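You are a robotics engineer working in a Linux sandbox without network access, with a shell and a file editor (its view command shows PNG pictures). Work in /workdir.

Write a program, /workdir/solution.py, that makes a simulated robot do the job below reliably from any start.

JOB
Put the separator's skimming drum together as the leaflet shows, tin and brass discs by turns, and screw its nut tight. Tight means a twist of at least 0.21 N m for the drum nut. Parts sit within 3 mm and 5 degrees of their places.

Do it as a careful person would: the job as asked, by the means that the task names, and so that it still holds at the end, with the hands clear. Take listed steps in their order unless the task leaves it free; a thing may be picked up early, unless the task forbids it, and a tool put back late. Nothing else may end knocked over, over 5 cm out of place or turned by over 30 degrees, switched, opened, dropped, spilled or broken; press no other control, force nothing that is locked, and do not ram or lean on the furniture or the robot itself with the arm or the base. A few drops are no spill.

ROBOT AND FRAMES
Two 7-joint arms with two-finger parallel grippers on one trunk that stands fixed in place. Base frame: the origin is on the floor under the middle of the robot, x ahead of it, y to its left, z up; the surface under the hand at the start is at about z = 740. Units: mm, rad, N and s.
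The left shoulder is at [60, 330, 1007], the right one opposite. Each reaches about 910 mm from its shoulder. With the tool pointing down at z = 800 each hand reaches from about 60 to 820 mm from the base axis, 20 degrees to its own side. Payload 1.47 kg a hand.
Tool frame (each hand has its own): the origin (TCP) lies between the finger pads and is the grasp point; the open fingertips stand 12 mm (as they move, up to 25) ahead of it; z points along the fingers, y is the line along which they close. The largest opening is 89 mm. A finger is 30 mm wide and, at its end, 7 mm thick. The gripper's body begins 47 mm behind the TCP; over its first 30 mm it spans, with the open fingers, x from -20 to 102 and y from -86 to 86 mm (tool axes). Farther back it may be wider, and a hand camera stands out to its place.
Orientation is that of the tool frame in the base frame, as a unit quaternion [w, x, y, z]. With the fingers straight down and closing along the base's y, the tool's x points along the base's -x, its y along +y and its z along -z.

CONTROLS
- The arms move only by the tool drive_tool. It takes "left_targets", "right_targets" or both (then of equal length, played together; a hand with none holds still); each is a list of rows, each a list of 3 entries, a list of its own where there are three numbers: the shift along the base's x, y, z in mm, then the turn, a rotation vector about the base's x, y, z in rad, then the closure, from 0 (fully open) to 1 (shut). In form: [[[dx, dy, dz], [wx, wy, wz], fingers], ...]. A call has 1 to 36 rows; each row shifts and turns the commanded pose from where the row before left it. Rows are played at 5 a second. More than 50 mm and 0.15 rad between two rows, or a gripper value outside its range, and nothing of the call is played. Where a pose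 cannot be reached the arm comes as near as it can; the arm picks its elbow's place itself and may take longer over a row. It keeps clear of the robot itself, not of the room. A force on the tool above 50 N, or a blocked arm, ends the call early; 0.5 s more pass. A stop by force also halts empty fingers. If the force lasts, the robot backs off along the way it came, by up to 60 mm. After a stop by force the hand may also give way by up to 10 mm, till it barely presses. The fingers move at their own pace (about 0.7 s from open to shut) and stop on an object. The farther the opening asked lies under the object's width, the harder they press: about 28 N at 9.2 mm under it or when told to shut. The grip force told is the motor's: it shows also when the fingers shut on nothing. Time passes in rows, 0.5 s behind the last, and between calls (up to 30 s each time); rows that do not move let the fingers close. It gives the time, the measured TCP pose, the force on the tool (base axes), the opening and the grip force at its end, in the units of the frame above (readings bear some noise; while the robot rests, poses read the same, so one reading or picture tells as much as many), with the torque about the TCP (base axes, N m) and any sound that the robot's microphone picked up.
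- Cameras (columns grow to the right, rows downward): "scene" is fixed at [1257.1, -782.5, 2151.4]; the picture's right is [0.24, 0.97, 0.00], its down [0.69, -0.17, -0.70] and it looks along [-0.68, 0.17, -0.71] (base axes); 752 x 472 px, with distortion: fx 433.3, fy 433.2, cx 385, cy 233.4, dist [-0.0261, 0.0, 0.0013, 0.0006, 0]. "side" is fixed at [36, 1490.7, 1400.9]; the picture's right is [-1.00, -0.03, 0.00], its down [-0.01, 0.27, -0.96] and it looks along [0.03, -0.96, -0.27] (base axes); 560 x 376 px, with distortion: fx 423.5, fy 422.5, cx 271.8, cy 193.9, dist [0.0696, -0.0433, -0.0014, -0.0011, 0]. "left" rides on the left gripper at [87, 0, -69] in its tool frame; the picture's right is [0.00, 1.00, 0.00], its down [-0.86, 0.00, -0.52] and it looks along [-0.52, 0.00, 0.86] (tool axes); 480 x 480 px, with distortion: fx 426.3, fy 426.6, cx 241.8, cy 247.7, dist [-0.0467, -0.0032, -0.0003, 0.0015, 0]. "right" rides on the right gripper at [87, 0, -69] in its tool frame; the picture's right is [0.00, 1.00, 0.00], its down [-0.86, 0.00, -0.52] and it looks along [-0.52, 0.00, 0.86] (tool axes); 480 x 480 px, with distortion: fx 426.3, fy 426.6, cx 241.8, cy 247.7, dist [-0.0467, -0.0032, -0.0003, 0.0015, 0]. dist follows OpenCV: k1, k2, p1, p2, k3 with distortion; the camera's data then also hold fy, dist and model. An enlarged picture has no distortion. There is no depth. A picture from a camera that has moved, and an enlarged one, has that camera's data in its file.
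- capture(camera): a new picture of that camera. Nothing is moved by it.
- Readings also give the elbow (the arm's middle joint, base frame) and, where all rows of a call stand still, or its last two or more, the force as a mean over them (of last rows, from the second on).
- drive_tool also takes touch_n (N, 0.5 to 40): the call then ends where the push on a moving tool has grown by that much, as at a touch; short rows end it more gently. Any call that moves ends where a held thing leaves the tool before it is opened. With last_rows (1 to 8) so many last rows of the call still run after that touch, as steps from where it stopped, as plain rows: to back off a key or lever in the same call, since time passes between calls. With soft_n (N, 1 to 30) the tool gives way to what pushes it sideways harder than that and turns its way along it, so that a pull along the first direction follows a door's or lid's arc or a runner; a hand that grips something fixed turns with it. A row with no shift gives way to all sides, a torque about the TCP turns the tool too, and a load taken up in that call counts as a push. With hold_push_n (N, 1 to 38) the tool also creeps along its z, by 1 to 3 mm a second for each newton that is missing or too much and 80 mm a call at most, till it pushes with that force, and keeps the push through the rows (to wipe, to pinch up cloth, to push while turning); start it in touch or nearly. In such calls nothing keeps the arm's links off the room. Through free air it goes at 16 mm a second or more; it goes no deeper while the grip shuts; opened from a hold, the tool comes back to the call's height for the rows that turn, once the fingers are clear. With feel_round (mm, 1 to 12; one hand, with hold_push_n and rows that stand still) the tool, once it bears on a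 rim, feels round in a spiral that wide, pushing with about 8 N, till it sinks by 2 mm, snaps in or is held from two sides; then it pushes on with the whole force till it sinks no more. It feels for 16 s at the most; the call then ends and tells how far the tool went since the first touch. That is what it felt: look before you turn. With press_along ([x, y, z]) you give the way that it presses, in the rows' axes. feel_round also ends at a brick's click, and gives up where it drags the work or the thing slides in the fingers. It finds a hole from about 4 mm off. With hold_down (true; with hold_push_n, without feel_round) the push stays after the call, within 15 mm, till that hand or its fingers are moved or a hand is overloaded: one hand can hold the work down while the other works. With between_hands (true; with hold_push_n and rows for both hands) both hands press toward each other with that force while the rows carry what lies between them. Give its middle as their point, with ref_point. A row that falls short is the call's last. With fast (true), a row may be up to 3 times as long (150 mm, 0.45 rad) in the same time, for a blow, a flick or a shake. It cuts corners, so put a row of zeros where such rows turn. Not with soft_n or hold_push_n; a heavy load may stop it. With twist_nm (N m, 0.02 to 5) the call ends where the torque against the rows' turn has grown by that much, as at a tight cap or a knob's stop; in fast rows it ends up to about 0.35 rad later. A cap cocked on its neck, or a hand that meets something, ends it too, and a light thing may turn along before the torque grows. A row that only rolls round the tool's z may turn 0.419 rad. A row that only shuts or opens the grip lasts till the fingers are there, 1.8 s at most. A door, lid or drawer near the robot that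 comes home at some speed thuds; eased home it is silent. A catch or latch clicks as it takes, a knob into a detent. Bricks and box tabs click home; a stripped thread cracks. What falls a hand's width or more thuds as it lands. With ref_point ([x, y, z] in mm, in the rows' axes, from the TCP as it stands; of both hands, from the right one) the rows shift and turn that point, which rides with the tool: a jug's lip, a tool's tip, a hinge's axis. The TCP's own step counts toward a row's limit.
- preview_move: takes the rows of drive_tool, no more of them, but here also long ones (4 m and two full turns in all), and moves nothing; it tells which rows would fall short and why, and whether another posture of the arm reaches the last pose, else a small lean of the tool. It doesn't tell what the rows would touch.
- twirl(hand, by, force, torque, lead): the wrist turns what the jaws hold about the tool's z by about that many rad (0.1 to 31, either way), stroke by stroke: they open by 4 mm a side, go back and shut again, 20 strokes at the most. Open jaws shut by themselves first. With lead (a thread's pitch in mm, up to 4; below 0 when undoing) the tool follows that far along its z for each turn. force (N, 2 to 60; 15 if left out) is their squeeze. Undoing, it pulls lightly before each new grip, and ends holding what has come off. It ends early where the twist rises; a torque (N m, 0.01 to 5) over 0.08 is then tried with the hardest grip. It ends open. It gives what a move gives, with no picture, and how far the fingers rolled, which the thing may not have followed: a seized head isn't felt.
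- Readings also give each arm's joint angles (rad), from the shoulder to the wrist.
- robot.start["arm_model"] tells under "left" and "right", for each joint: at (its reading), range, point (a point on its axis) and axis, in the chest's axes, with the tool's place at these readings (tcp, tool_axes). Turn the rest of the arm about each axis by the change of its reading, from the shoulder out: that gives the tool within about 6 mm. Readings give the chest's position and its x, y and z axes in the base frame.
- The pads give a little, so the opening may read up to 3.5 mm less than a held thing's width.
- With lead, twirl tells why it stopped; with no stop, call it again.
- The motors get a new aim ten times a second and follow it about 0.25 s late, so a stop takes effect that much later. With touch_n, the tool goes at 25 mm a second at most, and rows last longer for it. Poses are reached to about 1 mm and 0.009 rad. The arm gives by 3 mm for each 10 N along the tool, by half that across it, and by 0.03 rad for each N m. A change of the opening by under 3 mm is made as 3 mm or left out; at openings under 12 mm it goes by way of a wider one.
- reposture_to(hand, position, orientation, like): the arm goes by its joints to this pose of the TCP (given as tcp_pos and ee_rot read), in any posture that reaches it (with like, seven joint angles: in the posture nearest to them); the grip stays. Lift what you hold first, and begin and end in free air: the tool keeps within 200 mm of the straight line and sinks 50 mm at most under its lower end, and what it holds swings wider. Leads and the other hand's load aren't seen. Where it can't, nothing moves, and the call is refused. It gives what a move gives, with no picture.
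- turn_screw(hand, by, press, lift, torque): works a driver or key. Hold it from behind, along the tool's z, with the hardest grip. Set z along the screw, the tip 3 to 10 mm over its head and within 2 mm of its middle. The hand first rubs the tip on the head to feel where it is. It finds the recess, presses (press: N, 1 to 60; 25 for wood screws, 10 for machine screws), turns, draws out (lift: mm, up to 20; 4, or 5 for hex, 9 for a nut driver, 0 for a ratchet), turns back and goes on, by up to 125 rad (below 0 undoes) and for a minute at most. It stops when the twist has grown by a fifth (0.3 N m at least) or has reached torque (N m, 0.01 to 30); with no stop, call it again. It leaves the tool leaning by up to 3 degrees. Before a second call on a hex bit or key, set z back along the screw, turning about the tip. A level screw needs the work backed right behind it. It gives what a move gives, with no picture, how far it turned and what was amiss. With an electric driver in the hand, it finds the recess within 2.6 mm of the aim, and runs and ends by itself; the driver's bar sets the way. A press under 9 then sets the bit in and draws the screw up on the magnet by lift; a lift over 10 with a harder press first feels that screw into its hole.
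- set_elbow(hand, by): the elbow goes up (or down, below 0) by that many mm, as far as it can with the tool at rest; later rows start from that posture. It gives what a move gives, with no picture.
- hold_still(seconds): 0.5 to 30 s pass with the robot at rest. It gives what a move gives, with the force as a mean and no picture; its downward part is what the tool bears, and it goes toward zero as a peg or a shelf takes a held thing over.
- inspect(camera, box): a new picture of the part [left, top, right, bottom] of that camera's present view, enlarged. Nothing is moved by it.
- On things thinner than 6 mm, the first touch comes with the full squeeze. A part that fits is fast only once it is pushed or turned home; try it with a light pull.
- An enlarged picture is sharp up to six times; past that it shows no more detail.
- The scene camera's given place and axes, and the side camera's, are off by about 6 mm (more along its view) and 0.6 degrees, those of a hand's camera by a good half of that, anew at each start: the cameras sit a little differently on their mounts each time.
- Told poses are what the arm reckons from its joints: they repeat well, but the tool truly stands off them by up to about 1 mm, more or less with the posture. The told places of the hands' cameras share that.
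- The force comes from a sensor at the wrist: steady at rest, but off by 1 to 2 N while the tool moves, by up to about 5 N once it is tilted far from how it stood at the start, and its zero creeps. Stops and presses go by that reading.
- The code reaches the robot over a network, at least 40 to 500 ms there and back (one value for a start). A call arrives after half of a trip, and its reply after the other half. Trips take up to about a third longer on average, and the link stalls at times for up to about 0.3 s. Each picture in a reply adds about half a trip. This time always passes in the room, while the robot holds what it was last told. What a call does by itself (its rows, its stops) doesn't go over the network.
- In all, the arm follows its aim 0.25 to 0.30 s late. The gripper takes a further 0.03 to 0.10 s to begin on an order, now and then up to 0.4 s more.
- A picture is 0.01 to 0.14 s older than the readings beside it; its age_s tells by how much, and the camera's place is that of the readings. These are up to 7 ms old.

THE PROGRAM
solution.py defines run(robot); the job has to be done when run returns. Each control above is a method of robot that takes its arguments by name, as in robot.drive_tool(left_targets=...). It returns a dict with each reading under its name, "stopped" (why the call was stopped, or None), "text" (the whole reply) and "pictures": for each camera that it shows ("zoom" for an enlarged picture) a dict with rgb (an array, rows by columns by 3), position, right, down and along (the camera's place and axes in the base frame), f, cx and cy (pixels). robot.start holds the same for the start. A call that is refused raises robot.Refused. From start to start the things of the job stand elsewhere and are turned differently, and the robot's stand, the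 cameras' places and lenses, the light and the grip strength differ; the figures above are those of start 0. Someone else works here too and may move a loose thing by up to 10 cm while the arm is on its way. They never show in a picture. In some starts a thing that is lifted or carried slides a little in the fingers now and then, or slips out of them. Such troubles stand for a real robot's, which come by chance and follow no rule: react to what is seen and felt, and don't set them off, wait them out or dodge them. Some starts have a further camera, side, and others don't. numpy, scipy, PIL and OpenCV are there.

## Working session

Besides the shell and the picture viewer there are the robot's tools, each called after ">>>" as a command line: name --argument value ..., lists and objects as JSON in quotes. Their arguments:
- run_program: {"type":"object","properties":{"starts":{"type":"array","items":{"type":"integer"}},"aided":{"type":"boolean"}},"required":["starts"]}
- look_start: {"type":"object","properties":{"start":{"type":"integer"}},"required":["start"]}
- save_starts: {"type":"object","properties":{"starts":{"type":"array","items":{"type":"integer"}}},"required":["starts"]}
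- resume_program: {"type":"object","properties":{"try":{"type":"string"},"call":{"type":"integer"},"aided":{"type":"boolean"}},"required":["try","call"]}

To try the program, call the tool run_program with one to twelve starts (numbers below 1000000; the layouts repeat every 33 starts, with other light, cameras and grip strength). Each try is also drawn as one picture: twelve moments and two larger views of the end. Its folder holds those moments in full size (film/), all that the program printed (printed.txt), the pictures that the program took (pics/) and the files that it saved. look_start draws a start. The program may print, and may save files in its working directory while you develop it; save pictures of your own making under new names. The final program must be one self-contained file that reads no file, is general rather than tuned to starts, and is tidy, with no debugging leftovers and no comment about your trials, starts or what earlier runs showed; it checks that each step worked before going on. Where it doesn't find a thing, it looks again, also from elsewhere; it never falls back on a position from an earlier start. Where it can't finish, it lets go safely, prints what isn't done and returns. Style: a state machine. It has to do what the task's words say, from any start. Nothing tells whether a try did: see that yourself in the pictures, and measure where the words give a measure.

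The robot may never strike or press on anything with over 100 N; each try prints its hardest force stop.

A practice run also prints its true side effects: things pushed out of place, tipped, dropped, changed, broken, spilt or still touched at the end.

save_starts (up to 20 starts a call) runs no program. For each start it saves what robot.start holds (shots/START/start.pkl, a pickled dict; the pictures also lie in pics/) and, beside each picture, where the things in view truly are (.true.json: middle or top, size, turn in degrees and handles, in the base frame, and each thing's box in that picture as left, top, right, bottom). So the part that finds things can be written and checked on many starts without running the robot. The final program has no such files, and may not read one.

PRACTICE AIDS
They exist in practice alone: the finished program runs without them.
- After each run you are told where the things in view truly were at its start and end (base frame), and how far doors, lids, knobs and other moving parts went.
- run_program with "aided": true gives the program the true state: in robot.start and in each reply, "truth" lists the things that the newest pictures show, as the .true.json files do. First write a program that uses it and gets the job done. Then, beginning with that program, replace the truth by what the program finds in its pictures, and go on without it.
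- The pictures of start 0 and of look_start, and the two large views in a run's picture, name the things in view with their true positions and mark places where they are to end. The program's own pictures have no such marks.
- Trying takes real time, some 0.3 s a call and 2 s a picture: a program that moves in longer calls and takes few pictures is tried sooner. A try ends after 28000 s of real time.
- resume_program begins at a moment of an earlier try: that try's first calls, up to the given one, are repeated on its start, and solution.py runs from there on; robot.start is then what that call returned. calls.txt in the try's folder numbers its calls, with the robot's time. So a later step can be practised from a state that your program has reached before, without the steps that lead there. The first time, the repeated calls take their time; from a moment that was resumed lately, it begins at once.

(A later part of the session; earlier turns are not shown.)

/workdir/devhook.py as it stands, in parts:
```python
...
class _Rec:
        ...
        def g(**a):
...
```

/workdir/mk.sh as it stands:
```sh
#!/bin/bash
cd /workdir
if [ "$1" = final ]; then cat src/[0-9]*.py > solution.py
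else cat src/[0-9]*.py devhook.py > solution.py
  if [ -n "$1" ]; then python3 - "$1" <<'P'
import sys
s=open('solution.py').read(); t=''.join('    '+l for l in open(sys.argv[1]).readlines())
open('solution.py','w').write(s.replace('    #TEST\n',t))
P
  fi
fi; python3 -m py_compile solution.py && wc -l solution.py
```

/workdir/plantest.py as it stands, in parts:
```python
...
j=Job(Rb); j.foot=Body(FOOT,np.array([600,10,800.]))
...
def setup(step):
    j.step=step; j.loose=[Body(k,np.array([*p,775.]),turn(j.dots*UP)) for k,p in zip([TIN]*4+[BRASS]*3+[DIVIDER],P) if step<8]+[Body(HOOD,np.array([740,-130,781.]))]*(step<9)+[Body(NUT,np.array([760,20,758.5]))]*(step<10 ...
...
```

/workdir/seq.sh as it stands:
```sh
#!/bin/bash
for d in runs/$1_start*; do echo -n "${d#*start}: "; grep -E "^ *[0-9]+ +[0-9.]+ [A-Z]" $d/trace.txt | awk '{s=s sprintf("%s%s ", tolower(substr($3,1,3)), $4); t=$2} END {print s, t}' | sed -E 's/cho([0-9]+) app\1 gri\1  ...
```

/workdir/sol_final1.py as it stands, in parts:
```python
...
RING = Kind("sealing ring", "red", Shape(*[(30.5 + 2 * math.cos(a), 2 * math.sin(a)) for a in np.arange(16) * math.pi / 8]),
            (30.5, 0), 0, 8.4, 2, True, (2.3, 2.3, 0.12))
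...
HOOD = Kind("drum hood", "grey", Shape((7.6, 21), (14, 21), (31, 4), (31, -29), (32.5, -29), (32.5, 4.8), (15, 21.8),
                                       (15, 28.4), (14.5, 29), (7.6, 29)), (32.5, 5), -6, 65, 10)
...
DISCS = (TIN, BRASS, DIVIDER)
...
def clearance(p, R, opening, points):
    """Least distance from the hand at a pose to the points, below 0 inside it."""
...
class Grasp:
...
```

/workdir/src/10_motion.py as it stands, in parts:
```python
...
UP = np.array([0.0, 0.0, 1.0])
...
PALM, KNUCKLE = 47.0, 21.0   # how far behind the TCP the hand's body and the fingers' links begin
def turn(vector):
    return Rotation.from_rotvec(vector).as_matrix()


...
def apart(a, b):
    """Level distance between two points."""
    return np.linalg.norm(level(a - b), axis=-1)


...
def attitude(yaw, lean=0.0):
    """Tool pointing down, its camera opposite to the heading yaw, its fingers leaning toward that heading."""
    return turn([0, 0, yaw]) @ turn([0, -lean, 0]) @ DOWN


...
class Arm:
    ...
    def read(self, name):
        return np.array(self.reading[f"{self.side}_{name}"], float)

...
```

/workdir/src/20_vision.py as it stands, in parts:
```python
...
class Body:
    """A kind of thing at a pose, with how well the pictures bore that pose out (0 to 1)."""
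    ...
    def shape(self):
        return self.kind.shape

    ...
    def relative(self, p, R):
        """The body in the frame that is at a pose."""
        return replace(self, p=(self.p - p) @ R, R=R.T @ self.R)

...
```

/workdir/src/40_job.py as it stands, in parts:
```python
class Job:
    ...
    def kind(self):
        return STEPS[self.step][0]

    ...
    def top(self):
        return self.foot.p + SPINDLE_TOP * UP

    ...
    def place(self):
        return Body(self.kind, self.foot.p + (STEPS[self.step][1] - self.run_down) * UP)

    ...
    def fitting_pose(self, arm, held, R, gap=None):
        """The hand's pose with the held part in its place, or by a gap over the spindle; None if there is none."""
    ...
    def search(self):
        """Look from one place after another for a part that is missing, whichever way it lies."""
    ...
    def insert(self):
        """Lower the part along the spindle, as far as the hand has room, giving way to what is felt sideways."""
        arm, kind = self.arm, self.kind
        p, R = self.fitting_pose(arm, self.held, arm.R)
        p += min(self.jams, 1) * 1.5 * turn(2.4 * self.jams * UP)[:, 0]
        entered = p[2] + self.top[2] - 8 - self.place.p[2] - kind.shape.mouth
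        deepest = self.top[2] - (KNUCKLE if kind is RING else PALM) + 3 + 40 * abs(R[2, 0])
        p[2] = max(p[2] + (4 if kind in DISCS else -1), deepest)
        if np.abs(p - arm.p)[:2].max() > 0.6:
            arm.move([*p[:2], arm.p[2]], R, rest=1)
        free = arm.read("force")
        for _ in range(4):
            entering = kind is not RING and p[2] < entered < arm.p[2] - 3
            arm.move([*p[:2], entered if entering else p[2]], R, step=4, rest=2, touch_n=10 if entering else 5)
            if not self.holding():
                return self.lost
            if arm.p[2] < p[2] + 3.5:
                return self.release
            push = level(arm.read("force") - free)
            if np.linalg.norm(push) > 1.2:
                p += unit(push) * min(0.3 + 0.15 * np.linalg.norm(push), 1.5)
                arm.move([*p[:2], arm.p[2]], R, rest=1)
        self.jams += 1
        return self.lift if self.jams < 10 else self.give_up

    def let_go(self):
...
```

```bash
cd /workdir && python3 - <<'P'
def sub(f,a,b):
    s=open(f).read(); assert s.count(a)==1,(f,a,s.count(a)); open(f,'w').write(s.replace(a,b))
J='src/40_job.py'
sub(J,'''        p += min(self.jams, 1) * 1.5 * turn(2.4 * self.jams * UP)[:, 0]
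''','''        p += min(self.jams % 3, 1) * 1.5 * turn(2.4 * self.jams * UP)[:, 0]
''')
sub(J,'''        if np.abs(p - arm.p)[:2].max() > 0.6:
''','''        drum = np.concatenate([b.surface for b in (self.foot, *self.stack)])
        while p[2] < entered and clearance(p, R, kind.width - 2, drum[apart(drum, self.top) > 12]) < 0:
            p[2] += 1
        if np.abs(p - arm.p)[:2].max() > 0.6:
''')
sub(J,"        return self.lift if self.jams < 10 else self.give_up\n","        return self.lift if self.jams % 3 else self.set_down\n")
P
cat > instest.py <<'P'
exec(open('plantest.py').read().split("A=lambda")[0])
for step in (0,1,2,3,7,8,9,10):
    setup(step); kind=j.kind; out=[]
    for lean in (0,-0.24):
      for slide in (0,-3,3,6,10,15):
        b=Body(kind,np.array([700,60,780.]),turn(j.dots*UP)); g=Grasp(j.arms[0],b,attitude(math.pi,lean),-(kind is RING),0,740)
        held=b.relative(g.p,g.R); held.p=held.p-[0,0,slide]
        p,R=j.fitting_pose(g.arm,held,g.R); p0=p[2]
        entered = p[2] + j.top[2] - 8 - j.place.p[2] - kind.shape.mouth
        deepest = j.top[2] - (KNUCKLE if kind is RING else PALM) + 3 + 40 * abs(R[2, 0])
        p[2] = old = max(p[2] + (4 if kind in DISCS else -1), deepest)
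        drum = np.concatenate([b.surface for b in (j.foot, *j.stack)])
        while p[2] < entered and clearance(p, R, kind.width - 2, drum[apart(drum, j.top) > 12]) < 0: p[2]+=1
        out.append('%4.0f+%-2.0f'%(old-p0,p[2]-old))
      out.append('|')
    print(step,kind.name[:6],*out)
P
python3 instest.py; python3 - <<'P'
import re,glob,numpy as np
S=[]
for f in glob.glob('/workdir/runs/0[234]*/trace.txt'):
    st='';tot=None
    for l in open(f):
        m=re.match(r' *\d+ +[\d.]+ ([A-Z_]+) (\d+)',l)
        if m:
            st=m.group(1)
            if st=='GRIP':
                if tot is not None: S.append((tot,name))
                tot=None
        m=re.search(r'pic\S* \d+ (\w+ \w+) \[.*?\] d \[(.*?)\]',l)
        if m and st in('CARRY','ALIGN') and m.group(1)!='drum foot':
            tot=(0 if tot is None else tot)+np.array(m.group(2).split(),float); name=m.group(1)
big=[(t.round().astype(int).tolist(),n[:6]) for t,n in S if np.linalg.norm(t)>5]
print(len(S),len(big),sorted(big,key=lambda x:-np.linalg.norm(x[0]))[:24])
P
```

```text
0 sealin   32+0    29+0    35+0    38+0    42+0    47+0  |   41+0    38+0    44+0    47+0    50+0    55+0  |
1 tin di    9+0     6+0    12+0    15+0    19+0    24+0  |   17+0    14+0    20+0    23+0    27+0    32+0  |
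2 brass     5+0     4+0     8+0    11+0    15+0    20+0  |   13+0    10+0    16+0    19+0    23+0    28+0  |
3 tin di    4+0     4+0     4+3     7+3    11+3    16+3  |    9+0     6+0    12+0    15+0    19+0    24+0  |
7 tin di    4+0     4+0     4+3     4+6     4+10    4+15 |    4+1     4+0     4+5     4+8     4+10    9+11 |
8 dividi    4+0     4+0     4+3     4+6     4+10    4+15 |    4+1     4+0     4+5     4+8     4+11    5+15 |
9 drum h   -1+0    -1+0    -1+0     1+0     5+0    10+0  |    2+0    -0+0     5+0     8+0    12+0    17+0  |
10 drum n   -1+0    -1+0    -1+0    -1+0    -1+0    -1+0  |   -1+0    -1+0    -1+0    -1+0    -1+0    -1+0  |
306 2 [([5, -1, -4], 'sealin'), ([-5, 1, 2], 'sealin')]
```

```bash
cd /workdir && cat > t_deep.txt <<'P'
_cl=clearance
globals()['clearance']=lambda *a: 20 if _S['state']=='insert' and job.step in (5,8) else _cl(*a)
_ch=job.choose
def choose():
    for k in DISCS: k.depth=6 if job.jams else 14
    HOOD.depth=22
    return job.finish if job.step==10 else _ch()
job.choose=choose
P
./mk.sh t_deep.txt
```

```text
1292 solution.py
```

>>> run_program --starts '[60,65]' --aided true

```text
start 60: the program ran to its end; ended at 615 s after 377 calls; force stops 0; side effects: drum foot tipped; picture: runs/043_start60/film.png
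truly, at the start (base frame, mm): sealing ring middle [730.0, 130.0, 762.0], turned -90.0 degrees; tin disc middle [555.0, 125.0, 775.0], turned -90.0 degrees; brass disc middle [555.0, -105.0, 775.0], turned -90.0 degrees; tin disc middle [555.0, 215.0, 775.0], turned -90.0 degrees; brass disc middle [555.0, -195.0, 775.0], turned -90.0 degrees; tin disc middle [640.0, 125.0, 775.0], turned -90.0 degrees; brass disc middle [640.0, -105.0, 775.0], turned -90.0 degrees; tin disc middle [640.0, 215.0, 775.0], turned -90.0 degrees; dividing disc middle [640.0, -195.0, 779.0], turned -90.0 degrees; drum hood middle [760.0, -125.0, 781.0], turned -175.0 degrees; drum nut middle [755.0, -20.0, 758.0], turned 77.0 degrees; drum foot middle [600.0, 10.0, 800.0], turned -90.0 degrees; drying board middle [640.0, 10.0, 763.0], turned -90.0 degrees
truly, at the end (base frame, mm): sealing ring middle [692.0, 6.0, 778.0], turned -82.0 degrees; tin disc middle [697.0, 5.0, 775.0], turned -90.0 degrees; brass disc middle [702.0, 5.0, 773.0], turned -91.0 degrees; tin disc middle [716.0, 6.0, 767.0], turned -94.0 degrees; brass disc middle [711.0, 6.0, 769.0], turned -94.0 degrees; tin disc middle [689.0, 5.0, 778.0], turned -87.0 degrees; brass disc middle [693.0, 5.0, 777.0], turned -89.0 degrees; tin disc middle [706.0, 6.0, 771.0], turned 26.0 degrees; dividing disc middle [599.0, 15.0, 779.0], turned -88.0 degrees; drum hood middle [760.0, -125.0, 781.0], turned -175.0 degrees; drum nut middle [755.0, -20.0, 758.0], turned 77.0 degrees
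truly, parts that move: brown mailer left inner wall turns from 90 (shut) to 0 (open) degrees: 0 at the start, 0 to 0 on the way, 0 at the end; brown mailer left outer wall turns from 90 (shut) to 0 (open) degrees: 0 at the start, 0 to 0 on the way, 0 at the end; brown mailer left front ear turns from 90 (shut) to 0 (open) degrees: -0 at the start, -0 to -0 on the way, -0 at the end; hall light switch turns from 0 (shut) to 14 (open) degrees: 14 at the start, 14 to 14 on the way, 14 at the end; brown mailer back wall turns from 90 (shut) to 0 (open) degrees: 0 at the start, 0 to 0 on the way, 0 at the end
Not done: dividing disc, drum hood, drum nut and tightening the nut
give_up 8 611.4
step 8

start 65: the program ran to its end; ended at 717 s after 425 calls; force stops 0; side effects: none; picture: runs/043_start65/film.png
truly, at the start (base frame, mm): sealing ring middle [730.0, 130.0, 762.0], turned -90.0 degrees; tin disc middle [555.0, 125.0, 775.0], turned -90.0 degrees; brass disc middle [555.0, -105.0, 775.0], turned -90.0 degrees; tin disc middle [555.0, 215.0, 775.0], turned -90.0 degrees; brass disc middle [555.0, -195.0, 775.0], turned -90.0 degrees; tin disc middle [640.0, 125.0, 775.0], turned -90.0 degrees; brass disc middle [640.0, -105.0, 775.0], turned -90.0 degrees; tin disc middle [640.0, 215.0, 775.0], turned -90.0 degrees; dividing disc middle [640.0, -195.0, 779.0], turned -90.0 degrees; drum hood middle [730.0, -201.0, 781.0], turned -105.0 degrees; drum nut middle [744.0, -46.0, 758.0], turned -174.0 degrees; drum foot middle [600.0, 10.0, 800.0], turned -90.0 degrees; drying board middle [640.0, 10.0, 763.0], turned -90.0 degrees
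truly, at the end (base frame, mm): sealing ring middle [599.0, 10.0, 774.0], turned -95.0 degrees; tin disc middle [600.0, 11.0, 793.0], turned -85.0 degrees; brass disc middle [600.0, 11.0, 797.0], turned -85.0 degrees; tin disc middle [600.0, 11.0, 809.0], turned -80.0 degrees; brass disc middle [600.0, 11.0, 805.0], turned -81.0 degrees; tin disc middle [600.0, 11.0, 786.0], turned -84.0 degrees; brass disc middle [600.0, 11.0, 789.0], turned -85.0 degrees; tin disc middle [600.0, 10.0, 801.0], turned -81.0 degrees; dividing disc middle [600.0, 11.0, 817.0], turned -91.0 degrees; drum hood middle [599.0, 10.0, 805.0], turned -103.0 degrees; work kitchen light switch middle [901.0, 510.0, 1100.0], turned to 14.0 degrees (shut 0.0, open 14.0); hall light switch middle [901.0, 605.0, 1100.0], turned to 14.0 degrees (shut 0.0, open 14.0); drum foot middle [600.0, 10.0, 800.0], turned -90.0 degrees
truly, parts that move: work kitchen light switch turns from 0 (shut) to 14 (open) degrees: 14 at the start, 14 to 14 on the way, 14 at the end; hall light switch turns from 0 (shut) to 14 (open) degrees: 14 at the start, 14 to 14 on the way, 14 at the end; brown mailer back wall turns from 90 (shut) to 0 (open) degrees: 0 at the start, 0 to 0 on the way, 0 at the end; brown mailer front wall turns from 90 (shut) to 0 (open) degrees: 0 at the start, 0 to 0 on the way, 0 at the end; brown mailer right front ear turns from 90 (shut) to 0 (open) degrees: -0 at the start, -0 to -0 on the way, -0 at the end; brown mailer right outer wall turns from 90 (shut) to 0 (open) degrees: 0 at the start, 0 to 0 on the way, 0 at the end; brown mailer lid turns from 90 (shut) to 0 (open) degrees: 0 at the start, 0 to 0 on the way, 0 at the end
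step 10
```

```bash
cd /workdir && ./seq.sh 043; python3 yawhist.py 043 | head -3
```

```text
60: 0+ 1+ 2+ 3+ 4+ cho app gri lif car ali ins lif car ali ins lif car ali ins set cho sea cho app gri lif car ali los che cho sea cho app gri lif tur car ali ins rel che 6+ cho app gri cho app cho sea 7+ cho app gri lif car ali ins lif car ali ins rel che cho sea giv fin  611.4
65: 0+ 1+ 2+ 3+ 4+ cho app gri lif car ali ins lif car ali ins lif car ali ins set cho sea cho app gri lif los cho sea 5+ cho app gri cho app cho sea 6+ 7+ lin che cho app gri lif car ali ins lif car ali ins lif car ali ins set cho sea cho app cho sea cho app gri 8+ 9+ cho fin  713.4
043_start60 [d4 150->-90 @carry8 t510]
043_start65 [d6 placed +5]
2 runs
```

```bash
cd /workdir && ls && cat mk.sh && cat t_deep.txt && cat src/40_job.py
```

```text
__pycache__
chk.py
chkstat.py
col.py
dev.py
devhook.py
dots.py
e1.py
e2.py
ends.py
errs.py
explore1.py
explore2.py
instest.py
kin.py
kin_explore.py
leads.py
lib.py
lineup.py
mk.sh
mont.py
nutfit.py
pics
plan2.py
plantest.py
pt.py
refit.py
relstat.py
requal.py
runs
seq.sh
shots
slides.py
sol_final1.py
solution.py
src
src_v1
start0
t1.py
t2.py
t3.py
t_deep.txt
t_drop1.txt
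t_drop2.txt
t_drop3.txt
t_nutflip.txt
t_yaw.txt
tints.py
under.py
v1.py
v2.py
v3.py
v4.py
v5.py
v6.py
view
vp.py
yawhist.py
yawpics.py
#!/bin/bash
cd /workdir
if [ "$1" = final ]; then cat src/[0-9]*.py > solution.py
else cat src/[0-9]*.py devhook.py > solution.py
  if [ -n "$1" ]; then python3 - "$1" <<'P'
import sys
s=open('solution.py').read(); t=''.join('    '+l for l in open(sys.argv[1]).readlines())
open('solution.py','w').write(s.replace('    #TEST\n',t))
P
  fi
fi; python3 -m py_compile solution.py && wc -l solution.py
_cl=clearance
globals()['clearance']=lambda *a: 20 if _S['state']=='insert' and job.step in (5,8) else _cl(*a)
_ch=job.choose
def choose():
    for k in DISCS: k.depth=6 if job.jams else 14
    HOOD.depth=22
    return job.finish if job.step==10 else _ch()
job.choose=choose


class Job:
    """The state machine. Each state is a method that gives the next one."""

    def __init__(self, robot):
        self.robot = robot
        self.arms = [Arm(robot, "left"), Arm(robot, "right")]
        self.arm = None            # the arm that is over the board
        self.foot = None
        self.loose = []            # parts that lie about
        self.pegs = []
        self.rails = []            # where the ring lay
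        self.dots = 0.0            # heading of the discs' dots
        self.askew = 0.0           # the turn that lines up the top disc's dots
        self.step = 0
        self.tries = self.jams = 0
        self.failed = []           # attitudes of the hand that did not work at this step
        self.grasp = None
        self.held = None           # the part in the fingers, in the tool frame
        self.caught = None         # the part where it has caught on the spindle or the foot
        self.last_seen = None      # where to begin a search
        self.run_down = 0.0        # how far the nut has gone down the thread
        self.twirls = 0
        self.resists = False       # whether the nut stopped the last twirl

    # What is known of the scene

    @property
    def kind(self):
        return STEPS[self.step][0]

    @property
    def top(self):
        return self.foot.p + SPINDLE_TOP * UP

    @property
    def board(self):
        return self.foot.p[2] + BOARD

    @property
    def place(self):
        return Body(self.kind, self.foot.p + (STEPS[self.step][1] - self.run_down) * UP)

    @property
    def stack(self):
        return [Body(kind, self.foot.p + height * UP) for kind, height in STEPS[:self.step]]

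    def bodies(self, but=None):
        socket = Body(SOCKET, self.foot.p + (BOARD + SOCKET.shape.half) * UP)
        return [b for b in (self.foot, socket, *self.stack, *self.loose, *self.pegs) if b is not but]

    def missing(self):
        """A kind of which fewer parts are known to lie about than are still needed, or None."""
        needed = [kind for kind, _ in STEPS[self.step:]]
        return next((kind for kind in needed if needed.count(kind) > sum(b.kind is kind for b in self.loose)), None)

    def room(self, p, R, opening, points):
        """The hand's clearance from the points and from the leaflet that leans behind the board."""
        x, _, z = (p + corners(R, opening) - self.foot.p).reshape(-1, 3).T
        return min(clearance(p, R, opening, points), ((z - TABLE) - (x - LEAFLET)).min() / math.sqrt(2))

    # Moving about

    def use(self, arm):
        """Make way for one arm over the board."""
        if self.arm not in (None, arm):
            self.park(self.arm)
        self.arm = arm

    def cruising(self, R):
        """The height at which the hand, turned as R, and what it holds pass over the spindle."""
        if self.foot is None:
            return 0.0
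        held = -self.held.carried(0, R).surface[:, 2].min() if self.held else 0
        return self.top[2] + 20 + max(lowest_height(R, 0), held)

    def rise(self, arm, height):
        if arm.p[2] < height - 8:
            arm.move([*arm.p[:2], height], step=25)

    def park(self, arm):
        self.rise(arm, self.cruising(arm.R))
        p, R = arm.shoulder + [490, arm.sign * 70, -10], attitude(math.pi)
        if self.foot is not None:
            arm.move(p, R)
        if self.foot is None or abs(arm.read("joint angles")[2]) > 0.9 or not arm.is_at(p, R):
            arm.jump(p, R)

    def travel(self, p, R, **how):
        """Bring the working arm to a pose, passing over the spindle; gives whether it got there."""
        arm = self.arm
        if apart(p, arm.p) + 100 * angle_between(R, arm.R) > 25:
            height = max(self.cruising(arm.R), self.cruising(R))
            self.rise(arm, height)
            if p[2] < height - 10:
                arm.move([*p[:2], height], R, **how)
                if not arm.is_at([*p[:2], height], R):
                    return False
        arm.move(p, R, rest=2, **how)
        return arm.is_at(p, R)

    def look_down(self, spot, height, aside=0):
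        """A picture of a spot by the nearest arm, from as straight above it, or above its side, as the arm can get."""
        self.use(min(self.arms, key=lambda arm: abs(arm.shoulder[1] - spot[1]) - 80 * (arm is self.arm)))
        arm, eye = self.arm, np.array([spot[0], spot[1] + aside, height], float)
        for _ in range(20):
            R = attitude(math.pi, math.atan2(max(eye[0] - spot[0], 0), height - TABLETOP) - CAMERA_SLANT)
            p = eye - R @ arm.mount[0]
            if arm.can_reach(p, R):
                break
            eye += 15 * unit(level(eye - arm.shoulder)) * np.sign(600 - apart(eye, arm.shoulder))
        if not self.travel(p, R, opening=FULL_OPENING):
            self.park(arm)
            self.travel(p, R)
        return arm.look()

    def look_at_drum(self, yaw, height=45):
        self.travel(self.top + height * UP, attitude(math.radians(yaw)), opening=FULL_OPENING)
        return self.arm.look()

    # Finding things

    def spot(self, view, kind, height):
        """The upright things of a kind in a picture from above, whose middles are at about this height."""
        radius, rim = kind.rim
        fits = [fit(Body(kind, p - rim * UP), [view], (3, 10, 0.02)) for p in view.circles(radius, height + rim)]
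        return [b for b in fits if b.quality > 0.5 and view.colour(b) == kind.colour and abs(b.p[2] - height) < 30]

    def confirm(self, body, view, others=()):
        """The fitted body, a disc turned by its dots, or None if the picture doesn't bear it out."""
        if body.quality < 0.5 or view.colour(body, others) != body.kind.colour:
            return None
        return body.kind in DISCS and turned_by_dots(body, view, others) or body

    def follow(self, body, view, doubt, others=()):
        """The body's pose in a new picture, or None if it is not there."""
        return self.confirm(fit(body, [view], doubt, others), view, others)

    def examine(self, kind, places):
        """Look closely, from two sides, for a part that may lie any way up near one of the places."""
        views = [self.look_down(places[0], self.board + 245, aside) for aside in (-55, 55)]
        others = self.bodies()
        body = max((fit_any_way(kind, p, views, others) for p in places), key=lambda b: b.quality)
        if body.quality < 0.53 or body.surface[:, 2].min() < self.foot.p[2] + TABLE - 6:
            return None
        if any(b.kind is kind and np.linalg.norm(body.p - b.p) < 6 for b in others):
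            return None
        for view in views:
            if self.confirm(body, view, others):
                seen = turned_by_dots(body, view, others) if kind in DISCS and body.tilt < 0.7 else body
                if seen:
                    return seen
        return None

    def track_foot(self, view, part):
        for doubt in ((2, 1.5, 0), (8, 1.5, 0)):
            found = fit(self.foot, [view], doubt, [*self.stack, part])
            if found.quality > 0.55 and abs(found.p[2] - self.foot.p[2]) < 4:
                self.foot = Body(FOOT, found.p)
                return

    def calibrate(self, arm):
        """Find how the camera sits on the hand, from views of the foot and a touch on its spindle."""
        self.use(arm)
        views = [self.look_at_drum(yaw, height) for yaw, height in ((180, 120), (100, 55), (180, 55), (260, 55))]
        marks, mount, foot = np.array([SPINDLE_TOP * UP, FOOT.rim[1] * UP]), arm.mount, self.foot.p

        def mounted(x):
            return mount[0] + x[:3], mount[1] @ turn(x[3:6])

        def misfit(x, pixels, touched):
            errors = [x[:3] / 4, x[3:6] / 0.007, [(foot[2] + x[8] - touched) / 0.1 if touched else 0]]
            for view, seen in zip(views, pixels):
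                view.set_mount(mounted(x))
                errors.append((view.project(foot + x[6:] + marks) - seen).ravel() * 1.5)
            return np.concatenate(errors)

        x, touched = np.zeros(9), None
        for doubt in ((6, 8, 0), (1.5, 1.5, 0), (0.7, 0.7, 0)):
            if doubt[0] < 1:
                self.travel(self.top + (fingertip(0) + 14) * UP, attitude(math.pi), opening=0)
                stopped = arm.move(arm.p - 34 * UP, step=2, touch_n=2.5)
                touched = arm.p[2] - fingertip(0) - SPINDLE_TOP
                arm.move(arm.p + 35 * UP)
                if not stopped:
                    return False
            fits = [fit(Body(FOOT, foot + x[6:]), [view], doubt) for view in views]
            pixels = [view.project(b.p + marks) for view, b in zip(views, fits)]
            x = least_squares(misfit, x, args=(pixels, touched), loss="soft_l1").x
            error = np.abs(misfit(x, pixels, touched)[7:]).max()
            if error > 8:
                return False
            self.foot = Body(FOOT, foot + x[6:])
        arm.mount = mounted(x)
        return error < 4 and min(b.quality for b in fits) > 0.5

    # The part in the hand

    def holding(self):
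        return self.arm.opening > max(self.kind.width - SQUEEZE, 0) + 3

    def measure_held(self, view):
        """Measure how the part sits in the fingers; gives how far it has slid, or None if it can't be made out."""
        before = self.held.carried(view.p, view.R)
        doubt = (2.5, 0.1 if self.kind is RING else 2.5, 0.07)   # a pinched ring is out of round: its size tells no distance
        seen = self.follow(before, view, doubt) or self.confirm(fit_any_way(self.kind, before.p, [view], ()), view)
        if seen is None:
            return None
        self.held = seen.relative(view.p, view.R)
        return np.linalg.norm(seen.p - before.p) + 20 * np.linalg.norm(seen.axis - before.axis)

    def fitting_pose(self, arm, held, R, gap=None):
        """The hand's pose with the held part in its place, or by a gap over the spindle; None if there is none."""
        if held.axis[2] > -math.cos(0.55):
            return None
        R = turn(swing(R @ held.axis, UP)) @ R
        turns = np.radians(np.arange(-180, 180, 15))
        if held.kind in DISCS:
            turns = wrap(self.dots - held.carried(0, R).heading + np.radians([0, 120, 240]))
        for yaw in sorted(turns, key=abs):
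            turned = turn(yaw * UP) @ R
            p = self.place.p - turned @ held.p
            if all(arm.can_reach(p + z * UP, turned) for z in (0, 90)):
                return p if gap is None else self.top + (gap + held.shape.half) * UP - turned @ held.p, turned
        return None

    # Planning

    def plan_grasp(self, part):
        """The best way to take a part: from its top, else from its bottom to hand it over, else to set it upright."""
        points = np.concatenate([b.surface for b in self.bodies(but=part)])
        floor = self.board
        if part.surface[:, 2].min() < self.board - 7:
            floor, points = self.foot.p[2] + TABLE, np.concatenate([points, self.foot.p + BOARD_TOP])
        options = []
        for lean, yaw in itertools.product(np.arange(-26, 26) * 0.12, np.radians(np.arange(0, 360, 15))):
            R = part.R @ attitude(yaw, lean)
            slant = math.acos(np.clip(-R[2, 2], -1, 1))
            if slant < 1.0:
                askew = abs(wrap(lean, math.pi))
                cost = 10 * askew + 8 * (abs(lean) > 2) if askew < 0.5 else 16 + 10 * abs(lean - np.mean(STEEPEST))
                cost += 3 * slant + 10 * abs(R[2, 1]) - 0.5 * R[0, 0] + 6 * sum(angle_between(R, F) < 0.4 for F in self.failed)
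                walls = (-1, 1) if part.kind is RING else (0,)
                shifts = (0, -8, 8) if lean == 0 and part.kind is not RING else (0,)
                options += [(cost + abs(shift) / 2 + apart(part.p, arm.shoulder) / 100, Grasp(arm, part, R, wall, shift, floor))
                            for arm, wall, shift in itertools.product(self.arms, walls, shifts) if askew < 0.5 or not wall]
        best, least = None, math.inf
        for cost, grasp in sorted(options, key=lambda option: option[0]):
            if cost > least:
                break
            arm, p, R = grasp.arm, grasp.p, grasp.R
            if p[2] < floor + lowest_height(R, grasp.opening) or not all(arm.can_reach(p + z * UP, R) for z in (0, 100)):
                continue
            room = min(self.room(p + back * grasp.away, R, grasp.opening, points) for back in (0, 25))
            cost += max(0, 14 - room) ** 2 / 25 + 8 * (self.fitting_pose(arm, part.relative(p, R), R) is None)
            if room > 1 and cost < least:
                best, least = grasp, cost
        return best

    def plan_set_down(self):
        """The hand's pose that sets the held part on a free spot of the board, as upright as may be; or None."""
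        arm, held = self.arm, self.held
        points = np.concatenate([b.surface for b in self.bodies()])
        lean = np.clip(math.atan2(-held.axis[0], -held.axis[2]), *STEEPEST)
        best, least = None, math.inf
        for x, y in itertools.product(range(-60, 141, 20), range(-240, 241, 30)):
            spot = self.foot.p + [x, y, BOARD]
            free = min([apart(points, spot).min(), *(apart(p, spot) - 35 for p in self.rails)]) - held.shape.radius
            for yaw in np.radians(np.arange(0, 360, 20)) if free > 12 else ():
                R = attitude(yaw, lean)
                part = held.carried(0, R)
                p = spot - level(part.p) + max(-part.surface[:, 2].min(), lowest_height(R, FULL_OPENING)) * UP
                cost = max(0, 40 - free) / 4 + apart(spot, arm.p) / 100 + angle_between(R, arm.R)
                cost += 6 * sum(angle_between(R, F) < 0.4 for F in self.failed)
                if cost < least and all(arm.can_reach(p + z * UP, R) for z in (0, 120)):
                    room = self.room(p, R, held.kind.width + 16, points)
< truncated lines 357-401 >
...          if p[0] < self.foot.p[0] + LEAFLET + 30 and all(apart(p, b.p) > 12 for b in self.loose)]
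            leads = [fit_any_way(kind, p, [view], others) for p in places[:6]]
            leads = [b for b in leads if b.quality > 0.45 and view.colour(b, others) == kind.colour]
            for lead in sorted(leads, key=lambda b: -b.quality)[:2]:
                body = self.examine(kind, [lead.p])
                if body:
                    return self.take_stock(body)
        return self.give_up

    def take_stock(self, body):
        """The state that deals with a part that has been found."""
        mouth = body.world(body.shape.mouth * UP)
        crossing = self.top + UP * ((mouth - self.top) @ body.axis) / max(body.axis[2], 0.01)
        on_spindle = crossing[2] < self.top[2] and np.linalg.norm(crossing - mouth) < body.shape.hole
        if on_spindle and body.tilt < 0.8 and body.kind is self.kind and body.kind is not NUT:
            self.caught = body
            return self.nudge
        self.loose.append(body)
        return self.choose

    def choose(self):
        """Choose the next part and how to take it."""
        self.tries += 1
        if self.tries > TRIES:
            return self.give_up
        if self.missing():
            return self.search
        parts = sorted((b for b in self.loose if b.kind is self.kind), key=lambda b: apart(b.p, self.foot.p))
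        for part in sorted(parts, key=lambda b: any(apart(b.p, peg.p) < 5 for peg in self.pegs)):
            self.grasp = self.plan_grasp(part)
            if self.grasp:
                return self.approach
        self.loose.remove(parts[0])
        self.last_seen = parts[0].p
        return self.choose

    def approach(self):
        """Come down over the part in stages, and see at each that it is still where it was."""
        grasp, part = self.grasp, self.grasp.part
        self.use(grasp.arm)
        hover = part.surface[:, 2].max() - grasp.tips + 12
        for back, leeway in ((max(self.cruising(grasp.R) - 9 - grasp.p[2], hover + 30), 8), (hover, 4)):
            if not self.travel(grasp.p + back * grasp.away, grasp.R, opening=grasp.opening):
                self.failed.append(grasp.R)
                self.park(self.arm)
                return self.choose
            seen = self.follow(part, self.arm.look(), (3, 3, 0.04), self.bodies(but=part))
            self.last_seen = part.p
            if seen is None:
                self.loose.remove(part)
                return self.choose
            moved = np.linalg.norm(seen.p - part.p) + 20 * np.linalg.norm(seen.axis - part.axis)
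            part.p, part.R = seen.p, seen.R
            if moved > leeway:
                return self.choose
        return self.grip

    def grip(self):
        """Put the fingers round the part, feeling for the surface under a flat one, and shut them."""
        arm, grasp, kind = self.arm, self.grasp, self.kind
        p = grasp.p
        arm.move(p + ((arm.p - p) @ grasp.away) * grasp.away, grasp.R)
        if kind is RING or grasp.tips < grasp.floor + 2:
            if not arm.move(p + 5 * grasp.away, touch_n=4):
                arm.move(p - 4 * grasp.away, step=1, touch_n=2)
            p = arm.p + 0.4 * UP
        else:
            arm.move(p, rest=2, touch_n=4)
        if arm.p[2] < grasp.p[2] + 3.5:
            arm.move(p, opening=kind.width - SQUEEZE, rest=3)
            if abs(arm.opening - kind.width) < 5.5:
                self.held = grasp.part.relative(arm.p, arm.R)
                self.loose.remove(grasp.part)
                return self.lift
            arm.move(opening=grasp.opening, rest=2)
        self.failed.append(grasp.R)
        arm.move(arm.p + 40 * grasp.away)
        return self.choose

    def lift(self):
        arm = self.arm
        arm.move(arm.p + 30 * UP, step=15)
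        if self.holding():
            self.rise(arm, self.cruising(arm.R) - 8)
        if not self.holding():
            return self.lost
        return self.turn_over if self.held.axis[2] > math.cos(0.55) else self.carry

    def turn_over(self):
        """Hold out a part that is upside down, for the other hand to take it by its top."""
        giver, kind = self.arm, self.kind
        taker = self.arms[giver is self.arms[0]]
        toward = unit(level(taker.shoulder - giver.shoulder))
        R = np.stack([UP, np.cross(toward, UP), toward], 1)
        giver.move((giver.shoulder + taker.shoulder) / 2 + [500, 0, 0], turn(swing(R @ self.held.axis, toward)) @ R, step=30, rest=2)
        if not self.holding():
            return self.lost
        self.measure_held(giver.look())
        part = self.held.carried(giver.p, giver.R)
        across = unit(np.cross(part.axis, UP)) * toward[1]
        R = np.stack([across, np.cross(across, part.axis), -part.axis], 1)
        p = part.world((kind.band + fingertip(kind.width) - kind.depth) * UP)
        taker.move(p + 70 * part.axis, R, opening=kind.width + 18, rest=2)
        if taker.is_at(p + 70 * part.axis, R) and not taker.move(p, rest=2, touch_n=4) and self.holding():
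            taker.move(opening=kind.width - SQUEEZE, rest=3)
            if abs(taker.opening - kind.width) < 5.5:
                self.held = part.relative(taker.p, taker.R)
                giver, taker = taker, giver
        taker.move(opening=kind.width + 18, rest=2)
        taker.move(taker.p - 80 * taker.R[:, 2])
        self.park(taker)
        self.arm = giver
        return self.carry if self.holding() else self.lost

    def carry(self):
        """Bring the part beside the spindle's top, where the camera sees both."""
        arm = self.arm
        pose = self.fitting_pose(arm, self.held, arm.R, gap=14)
        if pose is None:
            return self.set_down
        p, R = pose[0] - 40 * unit(level(pose[1][:, 0])), pose[1]
        arm.move(p, R, step=30, rest=2)
        if not self.holding():
            return self.lost
        view = arm.look()
        if self.measure_held(view) is None:
            return self.set_down
        self.track_foot(view, self.held.carried(view.p, view.R))
        return self.align

    def align(self):
        """Bring the part square over the spindle, till a picture shows that it has not slid meanwhile."""
        arm = self.arm
        for _ in range(4):
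            pose = self.fitting_pose(arm, self.held, arm.R, gap=6)
            if pose is None:
                break
            arm.move(*pose, step=15, rest=2)
            if not self.holding():
                return self.lost
            slid = self.measure_held(arm.look())
            if slid is None or not arm.is_at(*pose):
                break
            if slid < 1.2 and self.fitting_pose(arm, self.held, arm.R):
                return self.insert
        return self.set_down

    def insert(self):
        """Lower the part along the spindle, as far as the hand has room, giving way to what is felt sideways."""
        arm, kind = self.arm, self.kind
        p, R = self.fitting_pose(arm, self.held, arm.R)
        p += min(self.jams % 3, 1) * 1.5 * turn(2.4 * self.jams * UP)[:, 0]
        entered = p[2] + self.top[2] - 8 - self.place.p[2] - kind.shape.mouth
        deepest = self.top[2] - (KNUCKLE if kind is RING else PALM) + 3 + 40 * abs(R[2, 0])
        p[2] = max(p[2] + (4 if kind in DISCS else -1), deepest)
        drum = np.concatenate([b.surface for b in (self.foot, *self.stack)])
        while p[2] < entered and clearance(p, R, kind.width - 2, drum[apart(drum, self.top) > 12]) < 0:
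            p[2] += 1
        if np.abs(p - arm.p)[:2].max() > 0.6:
            arm.move([*p[:2], arm.p[2]], R, rest=1)
        free = arm.read("force")
        for _ in range(4):
            entering = kind is not RING and p[2] < entered < arm.p[2] - 3
            arm.move([*p[:2], entered if entering else p[2]], R, step=4, rest=2, touch_n=10 if entering else 5)
            if not self.holding():
                return self.lost
            if arm.p[2] < p[2] + 3.5:
                return self.release
            push = level(arm.read("force") - free)
            if np.linalg.norm(push) > 1.2:
                p += unit(push) * min(0.3 + 0.15 * np.linalg.norm(push), 1.5)
                arm.move([*p[:2], arm.p[2]], R, rest=1)
        self.jams += 1
        return self.lift if self.jams % 3 else self.set_down

    def let_go(self):
        arm = self.arm
        self.last_seen, self.held = self.held.carried(arm.p, arm.R).p, None
        arm.move(opening=max(arm.opening, self.kind.width) + (6 if self.kind is RING else 10), rest=2)
        self.rise(arm, self.cruising(arm.R))

    def release(self):
        self.let_go()
        return self.check

    def lost(self):
        """The part has left the fingers."""
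        self.let_go()
        return self.check if apart(self.last_seen, self.top) < 30 else self.choose

    def set_down(self):
        """Set the held part on the board, to take it afresh."""
        arm = self.arm
        for _ in range(4):
            pose = self.plan_set_down()
            if pose is None or not self.holding():
                break
            if self.travel(pose[0] + 25 * UP, pose[1]):
                arm.move(pose[0], step=3, rest=1, touch_n=3)
                break
            self.failed.append(pose[1])
        self.let_go()
        return self.choose

    def check(self):
        """See that the part sits in its place; where one picture doesn't show that, look from the sides too."""
        kind, views = self.kind, []
        for yaw in (180, 110, 250):
            views.append(self.look_at_drum(yaw))
            self.track_foot(views[-1], self.place)
            place = self.place
            seen = self.confirm(fit(place, views, (1.5, 0.6 * kind.slack[1], 0.04), [self.foot]), views[-1], [self.foot])
            if seen and kind in DISCS:
                seen = turned_by_dots(seen, views[-1], [self.foot])
            if seen and np.less([apart(seen.p, place.p), abs(seen.p[2] - place.p[2]), seen.tilt], kind.slack).all():
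                if kind is NUT:
                    self.run_down += place.p[2] - seen.p[2]
                    return self.screw
                self.askew = wrap(self.dots - seen.heading, 2 * math.pi / 3) if kind in DISCS else 0.0
                over_rim = place.p[2] + kind.band > self.foot.p[2] + FOOT.rim[1] + 2
                if abs(self.askew) > 0.055 and over_rim and self.tries < 6:
                    return self.line_up
                self.step, self.tries, self.jams, self.failed = self.step + 1, 0, 0, []
                return self.choose
        self.run_down = 0.0
        seen = seen or self.examine(kind, [place.p + 5 * UP, self.top - 10 * UP])
        return self.take_stock(seen) if seen else self.choose

    def line_up(self):
        """Take the top disc by its rim and turn it till its dots lie over those of the others."""
        arm, kind = self.arm, self.kind
        self.tries += 1
        p = self.place.p + (kind.band + fingertip(kind.width)) * UP
        self.travel(p + 10 * UP, attitude(math.pi), opening=kind.width + 10)
        for depth in (2.2, 3.4):
            if arm.move(p - depth * UP, step=4, rest=2, touch_n=4):
                break
            arm.move(opening=kind.width - SQUEEZE, rest=3)
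            by_rim = arm.opening > kind.width - 3
            if by_rim:
                arm.move(arm.p + UP, turn(self.askew * UP) @ arm.R, rest=2)
            arm.move(opening=kind.width + 10, rest=2)
            if by_rim:
                break
        self.rise(arm, self.cruising(arm.R))
        return self.check

    def nudge(self):
        """With the edge of the shut fingers, press a cocked disc level, or push the ring or the hood to the middle."""
        self.tries += 1
        part = self.caught
        if self.tries > TRIES:
            return self.give_up
        if part.kind in DISCS:
            out = -unit(level(part.axis))
            end = level(self.foot.p + 17 * out) + (part.world(part.shape.mouth * UP)[2] - 4) * UP
            begin = level(end) + (part.surface[:, 2].max() + 6) * UP
        else:
            bottom = part.world(-part.shape.half * UP)
            out = unit(level(bottom - self.foot.p))
            edge = bottom + part.shape.radius * unit(out - (out @ part.axis) * part.axis) - self.foot.p
            if edge @ out > FOOT.shape.radius + 3:
                end = self.foot.p + (FOOT.shape.radius + 1) * out + (edge[2] - 1) * UP
            else:
                end = self.foot.p + (part.shape.radius + 0.3) * out + max(edge[2] - 2, FOOT.rim[1] + 1.2 + 0.5 * (self.tries % 3)) * UP
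            begin = end + (edge @ out + 5 - apart(end, self.foot.p)) * out
        tcp = 15 * out + fingertip(0) * UP
        for arm, sign in itertools.product(sorted(self.arms, key=lambda arm: arm is not self.arm), (1, -1)):
            R = attitude(math.atan2(sign * out[1], sign * out[0]))
            if arm.can_reach(begin + tcp, R) and arm.can_reach(begin + tcp + 60 * UP, R):
                self.use(arm)
                if self.travel(begin + tcp + 25 * UP, R, opening=0) and not arm.move(begin + tcp, rest=1, touch_n=3):
                    arm.move(end + tcp, step=1.5, rest=2, touch_n=4)
                    arm.move(begin + tcp)
                self.rise(arm, self.cruising(R))
                break
        return self.check

    def screw(self):
        """Turn the nut on till it is down on the hood and resists; where it resists too early, turn it back a little."""
        arm, nut = self.arm, self.place
        if self.resists and nut.p[2] < self.foot.p[2] + NUT_HOME + 2.5:
            self.step += 1
            return self.finish
        self.twirls += 1
        if self.twirls > 12:
            return self.give_up
        p = nut.p + (fingertip(NUT.width) - 3) * UP
        self.travel(p + 12 * UP, attitude(math.pi), opening=NUT.width + 14)
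        arm.move(p, rest=2, touch_n=4)
        way = -0.4 if self.resists else 1
        torque = np.interp(self.twirls, [4, 7], [TIGHT + 0.11, TIGHT + 0.04])
        stopped = arm.call("twirl", hand=arm.side, by=14 * way, force=15, torque=torque, lead=math.copysign(PITCH, way))["stopped"]
        self.resists = way > 0 and "torque" in (stopped or "")
        self.run_down += p[2] - arm.p[2]
        arm.move(opening=NUT.width + 14, rest=1)
        self.rise(arm, self.cruising(arm.R))
        return self.check

    def give_up(self):
        if self.held:
            self.rise(self.arm, self.cruising(self.arm.R))
            self.set_down()
        print("Not done:", ", ".join(kind.name for kind, _ in STEPS[self.step:]), "and tightening the nut")
        return self.finish

    def finish(self):
        if self.arm:
            self.park(self.arm)


def run(robot):
    job = Job(robot)
    state = job.start
    while state:
        try:
            state = state()
        except robot.Refused as refusal:
            print("A call was refused:", refusal)
            state = None if state in (job.give_up, job.finish) else job.give_up
```

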